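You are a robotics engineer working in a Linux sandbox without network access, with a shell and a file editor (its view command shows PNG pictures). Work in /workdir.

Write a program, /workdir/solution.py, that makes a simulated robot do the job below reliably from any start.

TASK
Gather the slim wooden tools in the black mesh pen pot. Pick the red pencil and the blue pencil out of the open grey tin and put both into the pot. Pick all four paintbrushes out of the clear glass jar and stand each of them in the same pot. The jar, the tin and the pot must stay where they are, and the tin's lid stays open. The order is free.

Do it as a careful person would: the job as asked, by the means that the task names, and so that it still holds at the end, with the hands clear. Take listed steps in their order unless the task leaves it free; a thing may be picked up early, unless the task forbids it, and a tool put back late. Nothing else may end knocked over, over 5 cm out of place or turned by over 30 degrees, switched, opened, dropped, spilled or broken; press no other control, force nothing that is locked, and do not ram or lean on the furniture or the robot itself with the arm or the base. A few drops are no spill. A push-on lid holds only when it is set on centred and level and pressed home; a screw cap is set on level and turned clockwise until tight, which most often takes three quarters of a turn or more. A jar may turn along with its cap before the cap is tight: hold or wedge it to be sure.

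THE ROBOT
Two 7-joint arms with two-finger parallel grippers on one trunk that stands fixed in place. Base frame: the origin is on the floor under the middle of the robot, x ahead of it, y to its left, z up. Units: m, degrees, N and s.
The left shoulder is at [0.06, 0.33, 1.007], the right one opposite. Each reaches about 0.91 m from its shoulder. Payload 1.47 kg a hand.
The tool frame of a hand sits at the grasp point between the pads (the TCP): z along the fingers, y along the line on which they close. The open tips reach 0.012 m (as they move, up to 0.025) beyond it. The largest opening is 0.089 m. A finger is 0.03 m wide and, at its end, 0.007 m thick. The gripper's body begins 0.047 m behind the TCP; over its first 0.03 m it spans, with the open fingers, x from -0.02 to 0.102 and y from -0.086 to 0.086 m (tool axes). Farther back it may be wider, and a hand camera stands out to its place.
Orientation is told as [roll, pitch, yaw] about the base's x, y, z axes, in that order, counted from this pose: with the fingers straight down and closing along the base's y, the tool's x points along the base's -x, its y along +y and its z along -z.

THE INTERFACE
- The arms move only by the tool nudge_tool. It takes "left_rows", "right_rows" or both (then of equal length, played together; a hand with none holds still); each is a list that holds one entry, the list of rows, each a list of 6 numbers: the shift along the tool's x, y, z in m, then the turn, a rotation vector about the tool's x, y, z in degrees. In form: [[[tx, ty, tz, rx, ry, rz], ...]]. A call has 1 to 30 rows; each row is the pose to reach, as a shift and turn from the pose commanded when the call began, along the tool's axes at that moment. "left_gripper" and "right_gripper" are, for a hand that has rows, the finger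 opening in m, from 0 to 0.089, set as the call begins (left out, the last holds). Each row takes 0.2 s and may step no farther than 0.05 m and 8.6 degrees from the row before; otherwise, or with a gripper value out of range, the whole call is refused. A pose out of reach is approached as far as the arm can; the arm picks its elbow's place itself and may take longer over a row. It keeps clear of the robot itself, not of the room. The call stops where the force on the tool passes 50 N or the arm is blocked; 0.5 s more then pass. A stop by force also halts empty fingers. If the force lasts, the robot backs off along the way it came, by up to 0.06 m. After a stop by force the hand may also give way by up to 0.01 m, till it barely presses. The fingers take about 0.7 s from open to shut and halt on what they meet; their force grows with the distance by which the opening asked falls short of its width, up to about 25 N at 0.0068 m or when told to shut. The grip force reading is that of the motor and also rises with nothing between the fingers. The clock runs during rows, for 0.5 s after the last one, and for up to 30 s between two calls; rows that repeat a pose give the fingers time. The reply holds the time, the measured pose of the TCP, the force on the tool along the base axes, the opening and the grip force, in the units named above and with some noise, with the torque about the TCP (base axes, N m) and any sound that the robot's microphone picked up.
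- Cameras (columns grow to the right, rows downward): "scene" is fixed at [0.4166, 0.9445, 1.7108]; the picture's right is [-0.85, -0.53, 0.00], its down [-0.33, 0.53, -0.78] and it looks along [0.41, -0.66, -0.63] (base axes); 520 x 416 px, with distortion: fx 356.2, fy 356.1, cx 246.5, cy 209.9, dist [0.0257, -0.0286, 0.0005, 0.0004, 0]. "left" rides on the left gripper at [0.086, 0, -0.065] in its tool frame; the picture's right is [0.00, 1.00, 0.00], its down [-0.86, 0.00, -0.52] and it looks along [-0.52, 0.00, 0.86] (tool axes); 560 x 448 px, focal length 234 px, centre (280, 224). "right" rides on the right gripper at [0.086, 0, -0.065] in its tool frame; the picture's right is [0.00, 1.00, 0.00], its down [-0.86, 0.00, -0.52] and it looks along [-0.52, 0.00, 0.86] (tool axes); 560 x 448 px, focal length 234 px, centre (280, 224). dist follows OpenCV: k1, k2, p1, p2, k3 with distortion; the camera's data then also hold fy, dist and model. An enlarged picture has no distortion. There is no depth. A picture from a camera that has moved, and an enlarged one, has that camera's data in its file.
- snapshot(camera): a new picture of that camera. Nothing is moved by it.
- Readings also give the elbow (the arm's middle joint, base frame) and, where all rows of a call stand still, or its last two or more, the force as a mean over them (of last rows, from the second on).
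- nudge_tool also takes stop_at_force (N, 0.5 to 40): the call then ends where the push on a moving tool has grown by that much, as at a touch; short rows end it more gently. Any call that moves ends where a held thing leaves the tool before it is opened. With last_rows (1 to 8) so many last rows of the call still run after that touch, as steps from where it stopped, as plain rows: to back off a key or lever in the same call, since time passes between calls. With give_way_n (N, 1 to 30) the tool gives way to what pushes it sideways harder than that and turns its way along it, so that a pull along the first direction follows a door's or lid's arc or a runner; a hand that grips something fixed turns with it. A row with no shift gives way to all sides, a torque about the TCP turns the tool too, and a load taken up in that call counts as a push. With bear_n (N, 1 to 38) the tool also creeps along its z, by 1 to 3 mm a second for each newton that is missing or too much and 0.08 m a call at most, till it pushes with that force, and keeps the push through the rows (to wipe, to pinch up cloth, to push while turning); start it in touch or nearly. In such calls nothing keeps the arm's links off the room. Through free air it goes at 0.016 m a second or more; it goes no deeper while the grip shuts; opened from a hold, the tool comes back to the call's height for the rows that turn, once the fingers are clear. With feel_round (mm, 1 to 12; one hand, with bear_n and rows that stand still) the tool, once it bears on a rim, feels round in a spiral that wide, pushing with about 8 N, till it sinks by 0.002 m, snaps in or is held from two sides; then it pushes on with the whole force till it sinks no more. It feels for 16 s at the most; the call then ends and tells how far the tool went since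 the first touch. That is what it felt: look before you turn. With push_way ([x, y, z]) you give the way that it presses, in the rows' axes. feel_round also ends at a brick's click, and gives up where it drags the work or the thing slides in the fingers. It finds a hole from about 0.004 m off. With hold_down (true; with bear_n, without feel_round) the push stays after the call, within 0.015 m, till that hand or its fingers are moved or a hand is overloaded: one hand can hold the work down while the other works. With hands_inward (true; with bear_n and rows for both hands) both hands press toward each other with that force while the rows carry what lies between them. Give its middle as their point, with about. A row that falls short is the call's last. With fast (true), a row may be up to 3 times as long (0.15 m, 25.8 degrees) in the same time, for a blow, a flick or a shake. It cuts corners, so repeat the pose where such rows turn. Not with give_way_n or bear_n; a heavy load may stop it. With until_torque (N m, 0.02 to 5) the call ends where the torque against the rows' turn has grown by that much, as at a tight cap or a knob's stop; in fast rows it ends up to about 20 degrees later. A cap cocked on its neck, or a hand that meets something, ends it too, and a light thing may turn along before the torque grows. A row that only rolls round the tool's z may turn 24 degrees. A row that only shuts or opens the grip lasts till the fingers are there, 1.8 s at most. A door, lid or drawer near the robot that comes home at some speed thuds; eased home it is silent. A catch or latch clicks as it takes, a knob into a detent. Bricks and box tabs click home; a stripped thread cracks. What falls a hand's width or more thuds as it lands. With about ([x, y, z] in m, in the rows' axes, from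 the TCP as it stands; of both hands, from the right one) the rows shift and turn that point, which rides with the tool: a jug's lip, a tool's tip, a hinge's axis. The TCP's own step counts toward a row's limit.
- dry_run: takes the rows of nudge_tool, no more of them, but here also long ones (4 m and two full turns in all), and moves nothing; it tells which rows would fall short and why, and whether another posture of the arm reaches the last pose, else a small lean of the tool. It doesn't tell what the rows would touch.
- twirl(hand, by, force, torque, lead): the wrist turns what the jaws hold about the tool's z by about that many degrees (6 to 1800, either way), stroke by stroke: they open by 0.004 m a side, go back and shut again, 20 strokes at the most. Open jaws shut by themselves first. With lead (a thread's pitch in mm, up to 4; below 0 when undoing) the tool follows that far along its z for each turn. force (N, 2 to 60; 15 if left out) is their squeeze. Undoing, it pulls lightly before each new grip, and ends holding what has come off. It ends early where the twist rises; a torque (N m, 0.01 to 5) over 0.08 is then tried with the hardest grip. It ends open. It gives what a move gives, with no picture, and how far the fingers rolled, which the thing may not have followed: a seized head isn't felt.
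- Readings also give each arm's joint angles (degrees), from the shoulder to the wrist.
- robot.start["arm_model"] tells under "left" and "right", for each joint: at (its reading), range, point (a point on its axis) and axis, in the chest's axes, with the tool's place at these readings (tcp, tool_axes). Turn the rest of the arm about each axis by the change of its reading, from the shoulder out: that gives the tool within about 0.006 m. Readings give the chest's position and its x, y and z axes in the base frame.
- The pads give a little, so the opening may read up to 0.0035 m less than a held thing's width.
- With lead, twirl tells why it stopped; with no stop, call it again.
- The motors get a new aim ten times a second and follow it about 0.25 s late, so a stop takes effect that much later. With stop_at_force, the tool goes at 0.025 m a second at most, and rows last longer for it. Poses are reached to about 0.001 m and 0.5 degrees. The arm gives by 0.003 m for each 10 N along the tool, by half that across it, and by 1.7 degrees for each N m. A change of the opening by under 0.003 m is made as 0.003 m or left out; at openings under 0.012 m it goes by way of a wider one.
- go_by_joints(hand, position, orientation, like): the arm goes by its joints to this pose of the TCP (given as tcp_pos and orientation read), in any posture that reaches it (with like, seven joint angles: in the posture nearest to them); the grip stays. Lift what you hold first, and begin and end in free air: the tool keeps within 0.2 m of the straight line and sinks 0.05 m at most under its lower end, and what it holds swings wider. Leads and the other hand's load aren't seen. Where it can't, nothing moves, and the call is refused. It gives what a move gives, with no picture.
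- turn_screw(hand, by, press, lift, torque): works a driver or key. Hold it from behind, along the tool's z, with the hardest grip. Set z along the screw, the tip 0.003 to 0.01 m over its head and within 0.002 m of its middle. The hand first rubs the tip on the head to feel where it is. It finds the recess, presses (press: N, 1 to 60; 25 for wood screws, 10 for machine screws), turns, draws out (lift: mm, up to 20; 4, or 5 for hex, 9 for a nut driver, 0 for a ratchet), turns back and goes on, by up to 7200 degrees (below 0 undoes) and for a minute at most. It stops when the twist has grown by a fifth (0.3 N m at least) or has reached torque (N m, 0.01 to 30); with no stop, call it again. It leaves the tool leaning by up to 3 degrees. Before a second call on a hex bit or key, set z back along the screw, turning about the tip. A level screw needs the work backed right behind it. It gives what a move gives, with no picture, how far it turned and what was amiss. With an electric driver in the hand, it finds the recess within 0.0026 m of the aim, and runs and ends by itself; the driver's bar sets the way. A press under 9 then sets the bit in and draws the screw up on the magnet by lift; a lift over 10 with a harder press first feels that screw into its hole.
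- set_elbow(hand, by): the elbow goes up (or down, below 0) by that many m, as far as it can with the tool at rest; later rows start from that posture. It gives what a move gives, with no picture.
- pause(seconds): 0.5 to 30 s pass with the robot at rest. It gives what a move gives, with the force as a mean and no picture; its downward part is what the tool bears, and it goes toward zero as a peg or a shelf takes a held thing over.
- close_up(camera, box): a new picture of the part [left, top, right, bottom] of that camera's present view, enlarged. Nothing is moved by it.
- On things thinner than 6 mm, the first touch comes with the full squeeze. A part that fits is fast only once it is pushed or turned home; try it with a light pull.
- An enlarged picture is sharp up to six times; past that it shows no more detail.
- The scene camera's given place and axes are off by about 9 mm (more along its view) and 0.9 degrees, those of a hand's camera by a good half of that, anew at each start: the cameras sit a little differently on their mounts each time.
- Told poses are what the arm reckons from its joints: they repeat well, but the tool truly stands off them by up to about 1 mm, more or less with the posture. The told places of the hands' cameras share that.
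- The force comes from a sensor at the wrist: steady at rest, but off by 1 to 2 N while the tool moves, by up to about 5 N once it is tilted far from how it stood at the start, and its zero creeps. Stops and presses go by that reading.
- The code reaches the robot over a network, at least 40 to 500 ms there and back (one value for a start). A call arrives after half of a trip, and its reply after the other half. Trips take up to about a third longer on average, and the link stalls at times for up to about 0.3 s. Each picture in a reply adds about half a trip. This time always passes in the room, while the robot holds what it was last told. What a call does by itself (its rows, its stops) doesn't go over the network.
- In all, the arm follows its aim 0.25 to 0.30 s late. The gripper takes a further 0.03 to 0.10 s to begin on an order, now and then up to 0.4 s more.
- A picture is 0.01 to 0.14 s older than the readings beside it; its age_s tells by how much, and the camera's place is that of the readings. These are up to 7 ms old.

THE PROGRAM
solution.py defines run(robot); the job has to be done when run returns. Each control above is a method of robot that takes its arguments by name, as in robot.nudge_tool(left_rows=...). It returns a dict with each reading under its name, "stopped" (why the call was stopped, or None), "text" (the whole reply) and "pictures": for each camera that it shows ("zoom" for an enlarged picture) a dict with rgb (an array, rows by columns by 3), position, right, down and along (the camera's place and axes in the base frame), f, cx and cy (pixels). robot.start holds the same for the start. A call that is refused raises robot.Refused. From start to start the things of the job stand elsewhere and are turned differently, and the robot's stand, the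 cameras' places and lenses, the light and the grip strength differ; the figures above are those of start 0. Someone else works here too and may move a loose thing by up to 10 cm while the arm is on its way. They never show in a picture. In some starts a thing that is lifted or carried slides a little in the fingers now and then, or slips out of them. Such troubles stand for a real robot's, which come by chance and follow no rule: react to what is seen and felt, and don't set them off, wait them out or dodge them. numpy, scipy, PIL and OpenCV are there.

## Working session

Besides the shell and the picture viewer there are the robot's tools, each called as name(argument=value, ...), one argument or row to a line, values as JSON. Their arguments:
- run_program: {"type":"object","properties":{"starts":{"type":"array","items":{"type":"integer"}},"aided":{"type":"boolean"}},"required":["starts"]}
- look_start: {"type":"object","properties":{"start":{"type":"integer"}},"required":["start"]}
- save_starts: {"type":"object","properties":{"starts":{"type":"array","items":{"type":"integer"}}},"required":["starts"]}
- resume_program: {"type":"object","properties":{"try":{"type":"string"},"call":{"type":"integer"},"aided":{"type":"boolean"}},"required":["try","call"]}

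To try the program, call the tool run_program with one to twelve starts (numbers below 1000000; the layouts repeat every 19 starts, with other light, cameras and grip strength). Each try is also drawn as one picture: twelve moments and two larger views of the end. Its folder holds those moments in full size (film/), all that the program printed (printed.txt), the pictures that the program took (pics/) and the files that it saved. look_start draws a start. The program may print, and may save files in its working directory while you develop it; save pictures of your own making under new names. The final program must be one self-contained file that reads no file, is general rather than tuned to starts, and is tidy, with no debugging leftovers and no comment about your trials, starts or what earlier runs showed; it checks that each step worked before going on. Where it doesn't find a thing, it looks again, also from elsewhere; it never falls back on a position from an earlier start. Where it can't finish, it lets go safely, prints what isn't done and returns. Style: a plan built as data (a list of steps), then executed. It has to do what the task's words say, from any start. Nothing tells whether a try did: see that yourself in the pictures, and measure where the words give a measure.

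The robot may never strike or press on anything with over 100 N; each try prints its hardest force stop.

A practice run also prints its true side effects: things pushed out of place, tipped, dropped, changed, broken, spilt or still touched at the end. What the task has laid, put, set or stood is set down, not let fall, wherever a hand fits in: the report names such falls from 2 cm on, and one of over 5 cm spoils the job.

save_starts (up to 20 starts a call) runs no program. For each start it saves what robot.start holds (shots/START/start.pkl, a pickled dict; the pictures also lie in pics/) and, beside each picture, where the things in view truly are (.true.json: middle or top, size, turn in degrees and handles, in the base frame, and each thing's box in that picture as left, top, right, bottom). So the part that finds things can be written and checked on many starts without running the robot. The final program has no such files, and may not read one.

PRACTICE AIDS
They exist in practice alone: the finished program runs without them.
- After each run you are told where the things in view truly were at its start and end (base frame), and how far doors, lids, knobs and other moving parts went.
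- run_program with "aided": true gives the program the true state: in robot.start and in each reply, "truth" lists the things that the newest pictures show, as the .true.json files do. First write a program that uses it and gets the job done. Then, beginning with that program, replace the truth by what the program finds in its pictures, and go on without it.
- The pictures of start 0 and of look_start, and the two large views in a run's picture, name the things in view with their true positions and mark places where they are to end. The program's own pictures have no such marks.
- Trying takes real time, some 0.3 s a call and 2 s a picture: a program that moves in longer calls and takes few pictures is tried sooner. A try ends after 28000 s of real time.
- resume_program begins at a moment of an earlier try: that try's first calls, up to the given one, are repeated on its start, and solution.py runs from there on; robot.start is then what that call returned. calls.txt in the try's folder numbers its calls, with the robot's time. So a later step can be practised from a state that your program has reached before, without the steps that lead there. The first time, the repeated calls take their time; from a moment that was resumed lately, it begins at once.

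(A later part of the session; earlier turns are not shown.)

```bash
cd /workdir; wc -l src/*; cat src/00_head.py src/10_geometry.py src/20_world.py src/30_hand.py
```

```text
   12 src/00_head.py
  166 src/10_geometry.py
  229 src/20_world.py
  197 src/30_hand.py
  207 src/40_picture.py
  162 src/50_find.py
  185 src/55_sticks.py
  273 src/60_choose.py
  395 src/70_job.py
 1826 total
"""Gathers the pencils from the tin and the paintbrushes from the jar in the pen pot."""

import copy
import itertools
from dataclasses import dataclass, replace
from functools import cached_property

import cv2
import numpy as np
from scipy import ndimage, optimize
from scipy.spatial.transform import Rotation

# ---------------------------------------------------------------- geometry

UP = np.array([0.0, 0.0, 1.0])
FINGERS_DOWN = np.diag([-1.0, 1.0, -1.0])


def unit(v):
    v = np.asarray(v, float)
    return v / np.linalg.norm(v, axis=-1, keepdims=True)


def length(v):
    return np.linalg.norm(v, axis=-1)


def lack(have, want):
    return np.maximum(0, want - have)


def level(azimuth):
    """Horizontal unit vector at this azimuth (degrees)."""
    a = np.radians(azimuth)
    return np.stack([np.cos(a), np.sin(a), np.zeros_like(a)], -1)


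def azimuth_of(v):
    return np.degrees(np.arctan2(v[..., 1], v[..., 0]))


def turn(axis, degrees):
    return Rotation.from_rotvec(unit(axis) * np.radians(degrees)).as_matrix()


def angle_between(a, b):
    return np.degrees(np.arccos(np.clip(unit(a) @ unit(b), -1, 1)))


def across(axis):
    """Two unit vectors square to the axis and to each other."""
    u = unit(np.cross(axis, UP if abs(axis[2]) < 0.9 else [1.0, 0.0, 0.0]))
    return u, np.cross(axis, u)


def line(a, b, spacing):
    return np.linspace(a, b, int(np.ceil(np.linalg.norm(np.subtract(b, a)) / spacing)) + 1)


def ring(centre, radius, count):
    return centre + radius * level(np.arange(count) * 360.0 / count)


def pose(position, axes):
    T = np.eye(4)
    T[:3, :3], T[:3, 3] = axes, position
    return T


def frame(position, y, z):
    """Pose with its z axis along z and its y axis as near to y as can be."""
    z = unit(z)
    x = unit(np.cross(y, z))
    return pose(position, np.column_stack([x, np.cross(z, x), z]))


def shifted(T, by):
    return pose(T[:3, 3] + by, T[:3, :3])


def carry(T, points):
    return points @ T[:3, :3].T + T[:3, 3]


def step_between(A, B):
    """Shift (m) and turn (degrees) from pose A to pose B, in A's axes."""
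    D = np.linalg.inv(A) @ B
    return np.r_[D[:3, 3], Rotation.from_matrix(D[:3, :3]).as_rotvec(degrees=True)]


def stepped(A, step):
    return A @ pose(step[:3], Rotation.from_rotvec(step[3:], degrees=True).as_matrix())


def straight(waypoints, shift=0.02, angle=6.0):
    """Poses on straight lines through the waypoints, without the first one."""
    path = []
    for A, B in zip(waypoints, waypoints[1:]):
        step = step_between(A, B)
        n = int(max(1, np.ceil(length(step[:3]) / shift), np.ceil(length(step[3:]) / angle)))
        path += [stepped(A, step * (i + 1) / n) for i in range(n)]
    return path


def pointing(position, heading, tilt, spin=0.0):
    """Fingers tilted from straight down toward the heading; at spin 0 the camera is on top."""
    axes = turn(UP, heading) @ turn([0, 1, 0], -tilt) @ FINGERS_DOWN @ turn(UP, 180 + spin)
    return pose(position, axes)


class Kinematics:
    """One arm's joints, for foreseeing which poses it reaches and where its links go."""

    EASY = np.radians([15, 0, 0, 70, 0, 50, 0])
    WEIGHT = np.array([0.4, 0.3, 1.0, 0.1, 0.6, 0.1, 0.25])

    def __init__(self, start, hand):
        model = start["arm_model"][hand]
        chest = pose(start["chest position"], np.transpose(start["chest axes"]))
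        self.axes = unit(model["axis"]) @ chest[:3, :3].T
        self.points = carry(chest, np.array(model["point"]))
        self.at = np.radians(model["at"])
        self.low, self.high = np.radians(np.transpose(model["range"]) + [[6], [-6]])
        self.low[3] = np.radians(26)   # the arm never stretches out fully
        _, y, z = model["tool_axes"]
        self.tool = chest @ frame(model["tcp"], y, z)
        self.shoulder = self.points[0]

    def plain(self, q):
        """The shoulder holds the upper arm in any place by two sets of angles; this is the plainer one."""
        half_turn = np.pi * np.sign(q[0] - q[2])
        twin = np.r_[q[0] - half_turn, -q[1], q[2] + half_turn, q[3:]]
        return min(q, twin, key=lambda angles: length(angles - self.EASY))

    def forward(self, q):
        """Tool poses, joint points and joint axes for an array of postures."""
        R, t = np.broadcast_to(np.eye(3), (len(q), 3, 3)), np.zeros((len(q), 3))
        points, axes = [], []
        for axis, point, by in zip(self.axes, self.points, (q - self.at).T):
            points.append(R @ point + t)
            axes.append(R @ axis)
            R = R @ Rotation.from_rotvec(by[:, None] * axis).as_matrix()
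            t = points[-1] - R @ point
        T = np.tile(np.eye(4), (len(q), 1, 1))
        T[:, :3, :3], T[:, :3, 3] = R @ self.tool[:3, :3], R @ self.tool[:3, 3] + t
        return T, np.stack(points, 1), np.stack(axes, 1)

    def solve(self, goals, q, rounds, relax=0.0):
        """Postures near q for the goal poses, and which of them are reached."""
        for i in range(rounds + 1):
            T, points, axes = self.forward(q)
            twist = Rotation.from_matrix(goals[:, :3, :3] @ T[:, :3, :3].transpose(0, 2, 1))
            miss = np.hstack([goals[:, :3, 3] - T[:, :3, 3], 0.3 * twist.as_rotvec()])
            if i == rounds:
                return q, length(miss) < 0.002
            J = np.concatenate([np.cross(axes, T[:, None, :3, 3] - points), 0.3 * axes], 2)
            inverse = J @ np.linalg.inv(J.transpose(0, 2, 1) @ J + 1e-4 * np.eye(6))
            drift = (relax if i < rounds - 4 else 0.0) * self.WEIGHT * (self.EASY - q)
            dq = drift + np.einsum("nij,nj->ni", inverse, miss - np.einsum("nij,ni->nj", J, drift))
            dq /= np.maximum(1, np.abs(dq).max(1, keepdims=True) / 0.35)
            q = np.clip(q + dq, self.low, self.high)

    def postures(self, goals):
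        """The easiest posture for each goal pose, and its strain (infinite if out of reach)."""
        seeds = self.EASY + np.radians([[0, 0, 0, 0, 0, 0, roll] for roll in (-110, 0, 110)])
        goals = np.asarray(goals)
        q, reached = self.solve(np.repeat(goals, len(seeds), 0), np.tile(seeds, (len(goals), 1)), 40, 0.5)
        near_limit = np.maximum(0, 0.35 - np.minimum(q - self.low, self.high - q))
        near_limit[:, 5] = np.maximum(0, 0.55 - q[:, 5])   # a nearly straight wrist may flip over
        strain = (q - self.EASY) ** 2 @ self.WEIGHT + 20 * (near_limit ** 2).sum(1)
        strain = np.where(reached & (q[:, 5] > 0.15), strain, np.inf).reshape(len(goals), -1)
        best = strain.argmin(1) + np.arange(len(goals)) * len(seeds)
        return q[best], strain.min(1)

    def follow(self, q, path):
        """The postures along a short path that begins near posture q, or None if it leaves the reach."""
        postures, reached = self.solve(np.array(path), np.tile(q, (len(path), 1)), 8)
        return postures if reached.all() else None
# ---------------------------------------------------------------- the things and the room they take

POT_RADIUS, POT_HEIGHT, POT_FLOOR = 0.040, 0.098, 0.004
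JAR_RADIUS, JAR_HEIGHT = 0.032, 0.150
TIN_DEPTH, TIN_WIDTH, TIN_HEIGHT, TIN_FLOOR = 0.129, 0.189, 0.054, 0.002
LID_ANGLE, LID_DEPTH, LID_WIDTH, LID_THICKNESS = 105.0, 0.134, 0.193, 0.011
TALLEST = 0.250


@dataclass(frozen=True)
class Kind:
    """A sort of tool. Distances run from its foot, the end that goes down into the pot."""
    name: str
    count: int
    length: float
    radius: float
    profile: tuple   # distances, and the radii there
    paint: tuple     # where the painted shaft begins and ends
    mark: tuple      # the material that tells its ends apart, and where that begins and ends
    grips: tuple     # good places to hold it
    colours: tuple   # each as often as it may occur


PENCIL = Kind("pencil", 2, 0.173, 0.0038, profile=((0.0, 0.159, 0.173), (0.0038, 0.0038, 0.001)),
              paint=(0.023, 0.159), mark=("red", 0.0, 0.009), grips=(0.128, 0.116, 0.140), colours=("red", "blue"))
BRUSH = Kind("brush", 4, 0.225, 0.0044, profile=((0.0, 0.06, 0.14, 0.165, 0.225), (0.0013, 0.0033, 0.0044, 0.0035, 0.0025)),
             paint=(0.0, 0.165), mark=("bristle", 0.197, 0.221), grips=(0.168, 0.155, 0.180),
             colours=("red", "blue", "black") * 2)


@dataclass(frozen=True, eq=False)
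class Stick:
    kind: Kind
    colour: str
    foot: np.ndarray
    axis: np.ndarray
    score: float = 0.0

    def at(self, distance):
        return self.foot + np.multiply.outer(distance, self.axis)

    @property
    def top(self):
        return self.at(self.kind.length)

    @property
    def middle(self):
        return self.at(self.kind.length / 2)

    @property
    def name(self):
        return f"{self.colour} {self.kind.name}"

    def moved(self, T):
        return replace(self, foot=carry(T, self.foot), axis=T[:3, :3] @ self.axis)

    def balls(self):
        along = line(0.0, self.kind.length, 0.006)
        return np.column_stack([self.at(along), np.interp(along, *self.kind.profile)])

    def distance(self, points):
        """From the points to its surface."""
        along = np.clip((points - self.foot) @ self.axis, 0, self.kind.length)
        return length(points - self.at(along)) - np.interp(along, *self.kind.profile)

    def stands_in(self, base, radius, height):
        """Whether it reaches from low inside this vessel up through its mouth."""
        ends = sorted([self.foot, self.top], key=lambda end: end[2])
        low, way = ends[0] - base, unit(ends[1] - ends[0])
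        if way[2] < 0.5 or low[2] > height / 2:
            return False
        return max(length(low[:2]), length((low + way * (height - low[2]) / way[2])[:2])) < radius + 0.008


def balls(centres, radius):
    centres = np.reshape(centres, (-1, 3))
    return np.column_stack([centres, np.full(len(centres), radius)])


def lattice(xs, ys, zs):
    return np.stack(np.meshgrid(xs, ys, zs, indexing="ij"), -1)


def fingertip(opening):
    """How far the tips reach beyond the TCP; the fingers swing on parallel links."""
    return np.sqrt(0.055 ** 2 - (opening / 2 - 0.009) ** 2) - 0.030


def hand_balls(opening):
    """The gripper as balls in its tool frame."""
    y, z = opening / 2, fingertip(opening)
    knuckle = [[0, y + 0.014, z - 0.050], [0, y + 0.027, z - 0.062], [0, y + 0.045, z - 0.068], [0, 0.046, -0.075]]
    half = np.vstack([
        balls(lattice(np.linspace(-0.0125, 0.0125, 5), [y + 0.0035], z - np.linspace(0.0035, 0.0375, 7)), 0.0035),
        balls(lattice([-0.004, 0.004], [y + 0.0085], z - np.linspace(0.015, 0.040, 4)), 0.005),
        balls(lattice([-0.008, 0, 0.008], [y + 0.009], [z - 0.046, z - 0.060]), 0.007),
        *[balls(line(a, b, 0.007), 0.007) for a, b in zip(knuckle, knuckle[1:])],
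        balls(lattice([-0.011, 0.003, 0.017], [0.008, 0.025, 0.041], [-0.056]), 0.011),
        balls(lattice([0.002], [0.008, 0.027], [-0.075]), 0.027),
        balls(lattice([0.0], [0.018], [-0.100, -0.125]), 0.037),
        balls([0, 0.045, -0.163], 0.012)])
    middle = np.vstack([
        balls([[-0.042, 0, -0.090], [-0.042, 0, -0.107], [0.089, 0, -0.080]], 0.021),
        balls(line([0.035, 0, -0.120], [0.075, 0, -0.093], 0.016), 0.010),
        balls(line([0, 0, -0.160], [0, 0, -0.270], 0.03), 0.042)])
    return np.vstack([half, half * [1, -1, 1, 1], middle])


def placed(poses, shape):
    """The balls of a shape at each of the poses."""
    poses = np.asarray(poses)
    centres = shape[:, :3] @ poses[:, :3, :3].transpose(0, 2, 1) + poses[:, None, :3, 3]
    return np.concatenate([centres, np.broadcast_to(shape[:, 3:], centres.shape[:2] + (1,))], 2)


def arm_balls(kinematics, postures):
    """Upper arm, forearm and wrist as balls for each posture."""
    points = kinematics.forward(postures)[1]
    shoulder, elbow, wrist, flange = (points[:, None, i] for i in (0, 3, 4, 6))
    t = np.linspace(0, 1, 6)[:, None]
    centres = np.concatenate([shoulder + t * (elbow - shoulder), elbow + t * (wrist - elbow), (wrist + flange) / 2], 1)
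    radii = np.r_[np.full(7, 0.080), np.full(5, 0.065), 0.040]
    return np.concatenate([centres, np.broadcast_to(radii[:, None], centres.shape[:2] + (1,))], 2)


def box_distance(offsets, half):
    beyond = np.abs(offsets) - half
    return length(np.maximum(beyond, 0)) + np.minimum(beyond.max(-1), 0)


def tube_distance(points, base, radius, height, wall):
    out = length(points[..., :2] - base[:2]) - radius + wall / 2
    return box_distance(np.stack([out, points[..., 2] - base[2] - height / 2], -1), [wall / 2, height / 2])


def lid_pose(tin):
    """The middle of the lid's open side: z runs up the lid, x toward its back."""
    hinge = pose([TIN_DEPTH / 2, 0, TIN_HEIGHT], turn([0, 1, 0], LID_ANGLE - 90))
    return tin @ hinge @ pose([-0.0075, 0, LID_DEPTH / 2], np.eye(3))


def walls_distance(points, depth, width, height):
    """From points to a rectangle of thin walls that reach this far up and down from it."""
    outline = box_distance(points[..., :2], [depth / 2, width / 2])
    return box_distance(np.stack([outline, points[..., 2]], -1), [0.001, height])


def tin_distance(points, tin):
    on_lid = carry(np.linalg.inv(lid_pose(tin)), points)[..., ::-1] - LID_THICKNESS / 2 * UP
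    plate = box_distance(on_lid - LID_THICKNESS / 2 * UP, [LID_DEPTH / 2, LID_WIDTH / 2, 0.001])
    lips = walls_distance(on_lid, LID_DEPTH + 0.002, LID_WIDTH, LID_THICKNESS / 2)
    walls = walls_distance(carry(np.linalg.inv(tin), points), TIN_DEPTH + 0.003, TIN_WIDTH + 0.003, TIN_HEIGHT + 0.001)
    return np.minimum(walls, np.minimum(plate, lips))


@dataclass
class World:
    """What is known to stand on the table. The tin's x axis points to its hinge."""
    table: float = None
    pot: np.ndarray = None
    jar: np.ndarray = None
    tin: np.ndarray = None
    sticks: tuple = ()

    def room(self, shapes, table=True):
        """The least free distance around each set of balls."""
        points, gaps = shapes[..., :3], [np.ones(shapes.shape[:-1])]
        if table:
            gaps.append(points[..., 2] - self.table)
        if self.pot is not None:
            gaps.append(tube_distance(points, self.pot, POT_RADIUS, POT_HEIGHT, 0.003))
        if self.jar is not None:
            gaps.append(tube_distance(points, self.jar, JAR_RADIUS, JAR_HEIGHT, 0.003))
        if self.tin is not None:
            gaps.append(tin_distance(points, self.tin))
        gaps += [stick.distance(points) for stick in self.sticks]
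        return (np.min(gaps, 0) - shapes[..., 3]).min(-1)

    def near(self, point, reach):
        """The part of the world that comes within this reach of a point."""
        def within(**part):
            return World(**part).room(balls(point, 0.0), table=False) < reach
        vessels = {name: getattr(self, name) for name in ("pot", "jar", "tin") if within(**{name: getattr(self, name)})}
        return World(self.table, sticks=tuple(s for s in self.sticks if within(sticks=[s])), **vessels)

    def over_tin(self, point):
        return box_distance(carry(np.linalg.inv(self.tin), point)[:2], [TIN_DEPTH / 2, TIN_WIDTH / 2]) < 0

    def floor(self, point):
        """The height of what lies under a point."""
        return self.table + TIN_FLOOR * self.over_tin(point)

    def is_low(self, point):
        """Whether fingers have to go down to the floor to get round a stick at this point."""
        return point[2] - self.floor(point) < 0.009

    def in_tin(self, stick):
        return self.over_tin(stick.middle) and self.is_low(stick.middle)

    def in_pot(self, stick):
        return stick.stands_in(self.pot, POT_RADIUS, POT_HEIGHT)

    def in_jar(self, stick):
        return stick.stands_in(self.jar, JAR_RADIUS, JAR_HEIGHT)

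    def astray(self, stick):
        return not (self.in_pot(stick) or (self.in_tin(stick) if stick.kind is PENCIL else self.in_jar(stick)))

    def outside(self, kind):
        """The sticks of this kind that are not in the pot."""
        return [s for s in self.sticks if s.kind is kind and not self.in_pot(s)]

    def missing(self, kind):
        return sum(s.kind is kind for s in self.sticks) < kind.count

    def without(self, *gone):
        return replace(self, sticks=tuple(s for s in self.sticks if s not in gone))

    def plus(self, *new):
        return replace(self, sticks=self.sticks + new)

    @property
    def potted(self):
        return [s for s in self.sticks if self.in_pot(s)]

    def with_pot_at(self, base):
        """The pot takes along what stands in it."""
        shift = pose(base - self.pot, np.eye(3))
        return replace(self.without(*self.potted), pot=base).plus(*[s.moved(shift) for s in self.potted])
# ---------------------------------------------------------------- moving a hand

MARGIN = 0.02
LEADS = [(0.0, 0.0), (0.03, 0.0), (0.07, 0.0), (0.03, 0.06), (0.11, 0.0), (0.07, 0.11),   # up, back
         (0.13, 0.06), (0.17, 0.0), (0.0, 0.16), (0.16, 0.14), (0.22, 0.05), (0.24, 0.15)]


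class Trouble(Exception):
    """A step did not go as planned."""


class Hand:
    """One arm with its gripper and its camera."""

    def __init__(self, robot, name):
        self.robot, self.name, self.other = robot, name, None
        self.side = 1 if name == "left" else -1
        self.kinematics = Kinematics(robot.start, name)
        self.held = None       # the stick in the fingers, in the tool frame
        self.way_back = None   # while the hand is in among the things, the pose in which it is clear of them
        self.read(robot.start)
        self.aim = self.pose
        first = robot.start["pictures"][name]
        self.mount = np.linalg.inv(self.pose) @ camera_pose(first)
        self.lens = first["f"], first["cx"], first["cy"], first["rgb"].shape[1], first["rgb"].shape[0]
        self.mount_error, self.cast = np.eye(4), np.zeros(3, np.float32)

    def read(self, reply):
        axes = Rotation.from_euler("xyz", reply[f"{self.name}_orientation"], degrees=True).as_matrix()
        self.pose = pose(reply[f"{self.name}_tcp_pos"], axes @ FINGERS_DOWN)
        self.posture = self.kinematics.plain(np.radians(reply[f"{self.name}_joint angles"]))
        self.opening = reply[f"{self.name}_finger_gap"]

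    def shape(self):
        """The gripper and what it holds, as balls in the tool frame."""
        return np.vstack([hand_balls(self.opening)] + ([self.held.balls()] if self.held else []))

    def body(self):
        """Arm, gripper and load where they are now."""
        return np.vstack([placed([self.pose], self.shape())[0], arm_balls(self.kinematics, self.posture[None])[0]])

    def play(self, path, opening=None, **options):
        """Goes through the poses, one to a row; returns why it was stopped, if it was."""
        if opening is not None:
            options[f"{self.name}_gripper"] = float(opening)
        for first in range(0, len(path), 20):
            part = path[first:first + 20]
            options[f"{self.name}_rows"] = [[step_between(self.aim, T).tolist() for T in part]]
            reply = self.robot.nudge_tool(**options)
            options.pop(f"{self.name}_gripper", None)
            self.read(reply)
            log("play", self, reply, part[-1])
            miss = step_between(part[-1], self.pose)
            if reply["stopped"] or length(miss[:3]) > 0.005 or length(miss[3:]) > 3:
                self.aim = self.pose
                return reply["stopped"] or "fell short"
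            self.aim = stepped(part[-1], 0.3 * miss)
        return None

    def set_opening(self, opening):
        self.play([self.aim] * 5, opening)

    def room_from_other(self, poses, postures):
        """Free distance to the other arm at each pose."""
        shape, other = self.shape(), self.other.body()
        own = np.concatenate([placed(poses, shape[(shape[:, 3] > 0.006) | (np.arange(len(shape)) % 4 == 0)]),
                              arm_balls(self.kinematics, postures)], 1)
        other = other[(other[:, 3] > 0.015) | (np.arange(len(other)) % 6 == 0)]
        return (length(own[:, :, None, :3] - other[:, :3]) - own[:, :, None, 3] - other[:, 3]).min((1, 2))

    def room(self, world, poses, postures):
        """Free distance around hand, load and arm at each pose."""
        hand, arm = placed(poses, self.shape()), arm_balls(self.kinematics, postures)
        return np.minimum(world.room(hand), world.room(arm[:, 7:]))

    def can_go(self, reach, goal):
        """Whether the arm gets from a planned pose to the goal in a straight line."""
        return self.kinematics.follow(reach.posture, straight([reach.pose, goal])) is not None

    def leads(self, world, open_air, start, posture):
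        """Straight ways from a pose up and back into the open air: (poses, postures), the shortest first."""
        home = unit((self.kinematics.shoulder - start[:3, 3]) * [1, 1, 0])
        needed = min(self.room(world, [start], posture[None])[0] - 0.003, MARGIN)
        for up, back in LEADS:
            path = straight([start, shifted(start, up * UP + back * home)])
            if open_air.room(placed(path[-1:], self.shape()))[0] >= MARGIN:
                postures = self.kinematics.follow(posture, path)
                if postures is not None and self.room(world, path, postures).min() >= needed:
                    yield path, postures

    def route(self, world, goal, posture):
        """A clear path to the goal, or None. Where it can, it crosses above anything that may have been moved."""
        apart = min(self.room_from_other([self.aim], self.posture[None])[0] - 0.006, MARGIN)
        for above in (POT_HEIGHT + 0.005 if self.held else TALLEST - MARGIN, 0.0):
            open_air = replace(world, table=world.table + above)
            outs, ins = (list(self.leads(world, open_air, *end)) for end in ((self.aim, self.posture), (goal, posture)))
            for i, j in sorted(itertools.product(range(len(outs)), range(len(ins))), key=sum):
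                (rise, rising), (sink, sinking) = outs[i], ins[j]
                swinging = line(rising[-1], sinking[-1], 0.05)
                swing = list(self.kinematics.forward(swinging)[0])
                path, postures = rise + swing + sink[::-1], np.vstack([rising, swinging, sinking[::-1]])
                if (self.room(open_air, swing, swinging).min() >= MARGIN
                        and self.room_from_other(path[::2], postures[::2]).min() >= apart):
                    return paced([self.aim] + path + [goal], *((0.02, 6.0) if self.held else (0.04, 8.0)))
        return None

    def raise_elbow(self):
        """The elbow sags as the arm moves; the plans count on its being up."""
        (easy,), _ = self.kinematics.postures([self.pose])
        wanted, now = self.kinematics.forward(np.array([easy, self.posture]))[1][:, 3, 2]
        if wanted - now > 0.015:
            reply = self.robot.set_elbow(hand=self.name, by=float(wanted - now))
            self.read(reply)
            log("play", self, reply, self.aim)

    def try_travel(self, world, goal):
        """Goes to the goal if there is a clear way; tells whether there was."""
        self.raise_elbow()
        (posture,), (strain,) = self.kinematics.postures([goal])
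        path = self.route(world, goal, posture) if np.isfinite(strain) else None
        if path is None:
            return False
        if self.play(path + [goal]):
            raise Trouble(f"the {self.name} hand was stopped on its way")
        self.raise_elbow()
        return True

    def travel(self, world, goal):
        if not self.try_travel(world, goal):
            log("noroute", self, world, goal)
            raise Trouble(f"there is no clear way for the {self.name} hand")

    def go_straight(self, goal, shift=0.02, **options):
        stopped = self.play(straight([self.aim, goal], shift) + [goal], **options)
        if stopped:
            raise Trouble(f"the {self.name} hand was stopped on its way")

    def touch(self, goal):
        """Feels its way toward the goal and stays where it first meets something; tells whether it did."""
        stopped = self.play(straight([self.aim, goal], 0.0007), stop_at_force=3)
        self.aim = self.pose
        return bool(stopped)

    def back_out(self):
        goal, self.way_back = self.way_back, None
        if goal is not None:
            self.play(straight([self.aim, goal], 0.015), stop_at_force=10)

    @property
    def camera(self):
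        return self.pose @ self.mount @ self.mount_error

    def faces(self, target):
        """Whether the target is well inside the camera's view."""
        return angle_between(target - self.camera[:3, 3], self.camera[:3, 2]) < 35

    def camera_at(self, target, azimuth, elevation, distance, spin):
        """The tool pose from which the camera sees the target clear of the fingers."""
        sight = level(azimuth) * np.cos(np.radians(elevation)) - UP * np.sin(np.radians(elevation))
        axes = pointing(target, azimuth, 90 - elevation, spin)[:3, :3] @ turn([0, 1, 0], 18)
        return pose(target - distance * sight - axes @ self.mount[:3, 3], axes)

    def go_and_see(self, world, target, azimuth, elevation, distance):
        """Takes the camera as near to this view of the target as it can; tells whether it did."""
        changes = list(itertools.product((0, -15, 15, -30, 30), (0, 12, 24), (0, 0.06), range(-135, 181, 45)))
        goals = np.array([self.camera_at(target, azimuth + a, elevation + e, distance + d, spin)
                          for a, e, d, spin in changes])
        postures, strain = self.kinematics.postures(goals)
        apart = self.room_from_other(goals, postures)
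        cost = strain + np.abs(changes)[:, :3] @ [0.1, 0.1, 15] + 0.3 * length(postures - self.posture) + 40 * lack(apart, 0.1)
        cost[np.minimum(self.room(world, goals, postures), apart) < 0.03] = np.inf
        return any(self.try_travel(world, goals[i]) for i in np.argsort(cost)[:12] if np.isfinite(cost[i]))

    def picture(self, points=None):
        """A new picture, enlarged to the part that shows the points if any are given."""
        if points is None:
            return Picture(self.robot.snapshot(camera=self.name)["pictures"][self.name], self, 0.4)
        f, cx, cy, width, height = self.lens
        seen = carry(np.linalg.inv(self.camera), points)
        pixels = f * seen[:, :2] / np.maximum(seen[:, 2:], 0.01) + [cx, cy]
        size = np.array([width, height])
        half = size / 2 * np.clip(1.1 * (np.ptp(pixels, axis=0) / size).max(), 0.2, 1)
        centre = np.clip((pixels.min(0) + pixels.max(0)) / 2, half, size - half)
        box = np.r_[centre - half, centre + half].round().tolist()
        enlarged = self.robot.close_up(camera=self.name, box=box)["pictures"]["zoom"]
        return Picture(enlarged, self, max(seen[:, 2].mean(), 0.1))


def paced(path, shift, angle):
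    """The path in evenly spread rows no longer than this, without its first pose."""
    steps = [step_between(A, B) for A, B in zip(path, path[1:])]
    marks = np.cumsum([0] + [max(length(s[:3]) / shift, length(s[3:]) / angle, 1e-6) for s in steps])
    rows = []
    for mark in np.linspace(0, marks[-1], int(np.ceil(marks[-1])) + 1)[1:]:
        i = min(np.searchsorted(marks, mark), len(steps)) - 1
        rows.append(stepped(path[i], steps[i] * (mark - marks[i]) / (marks[i + 1] - marks[i])))
    return rows
```

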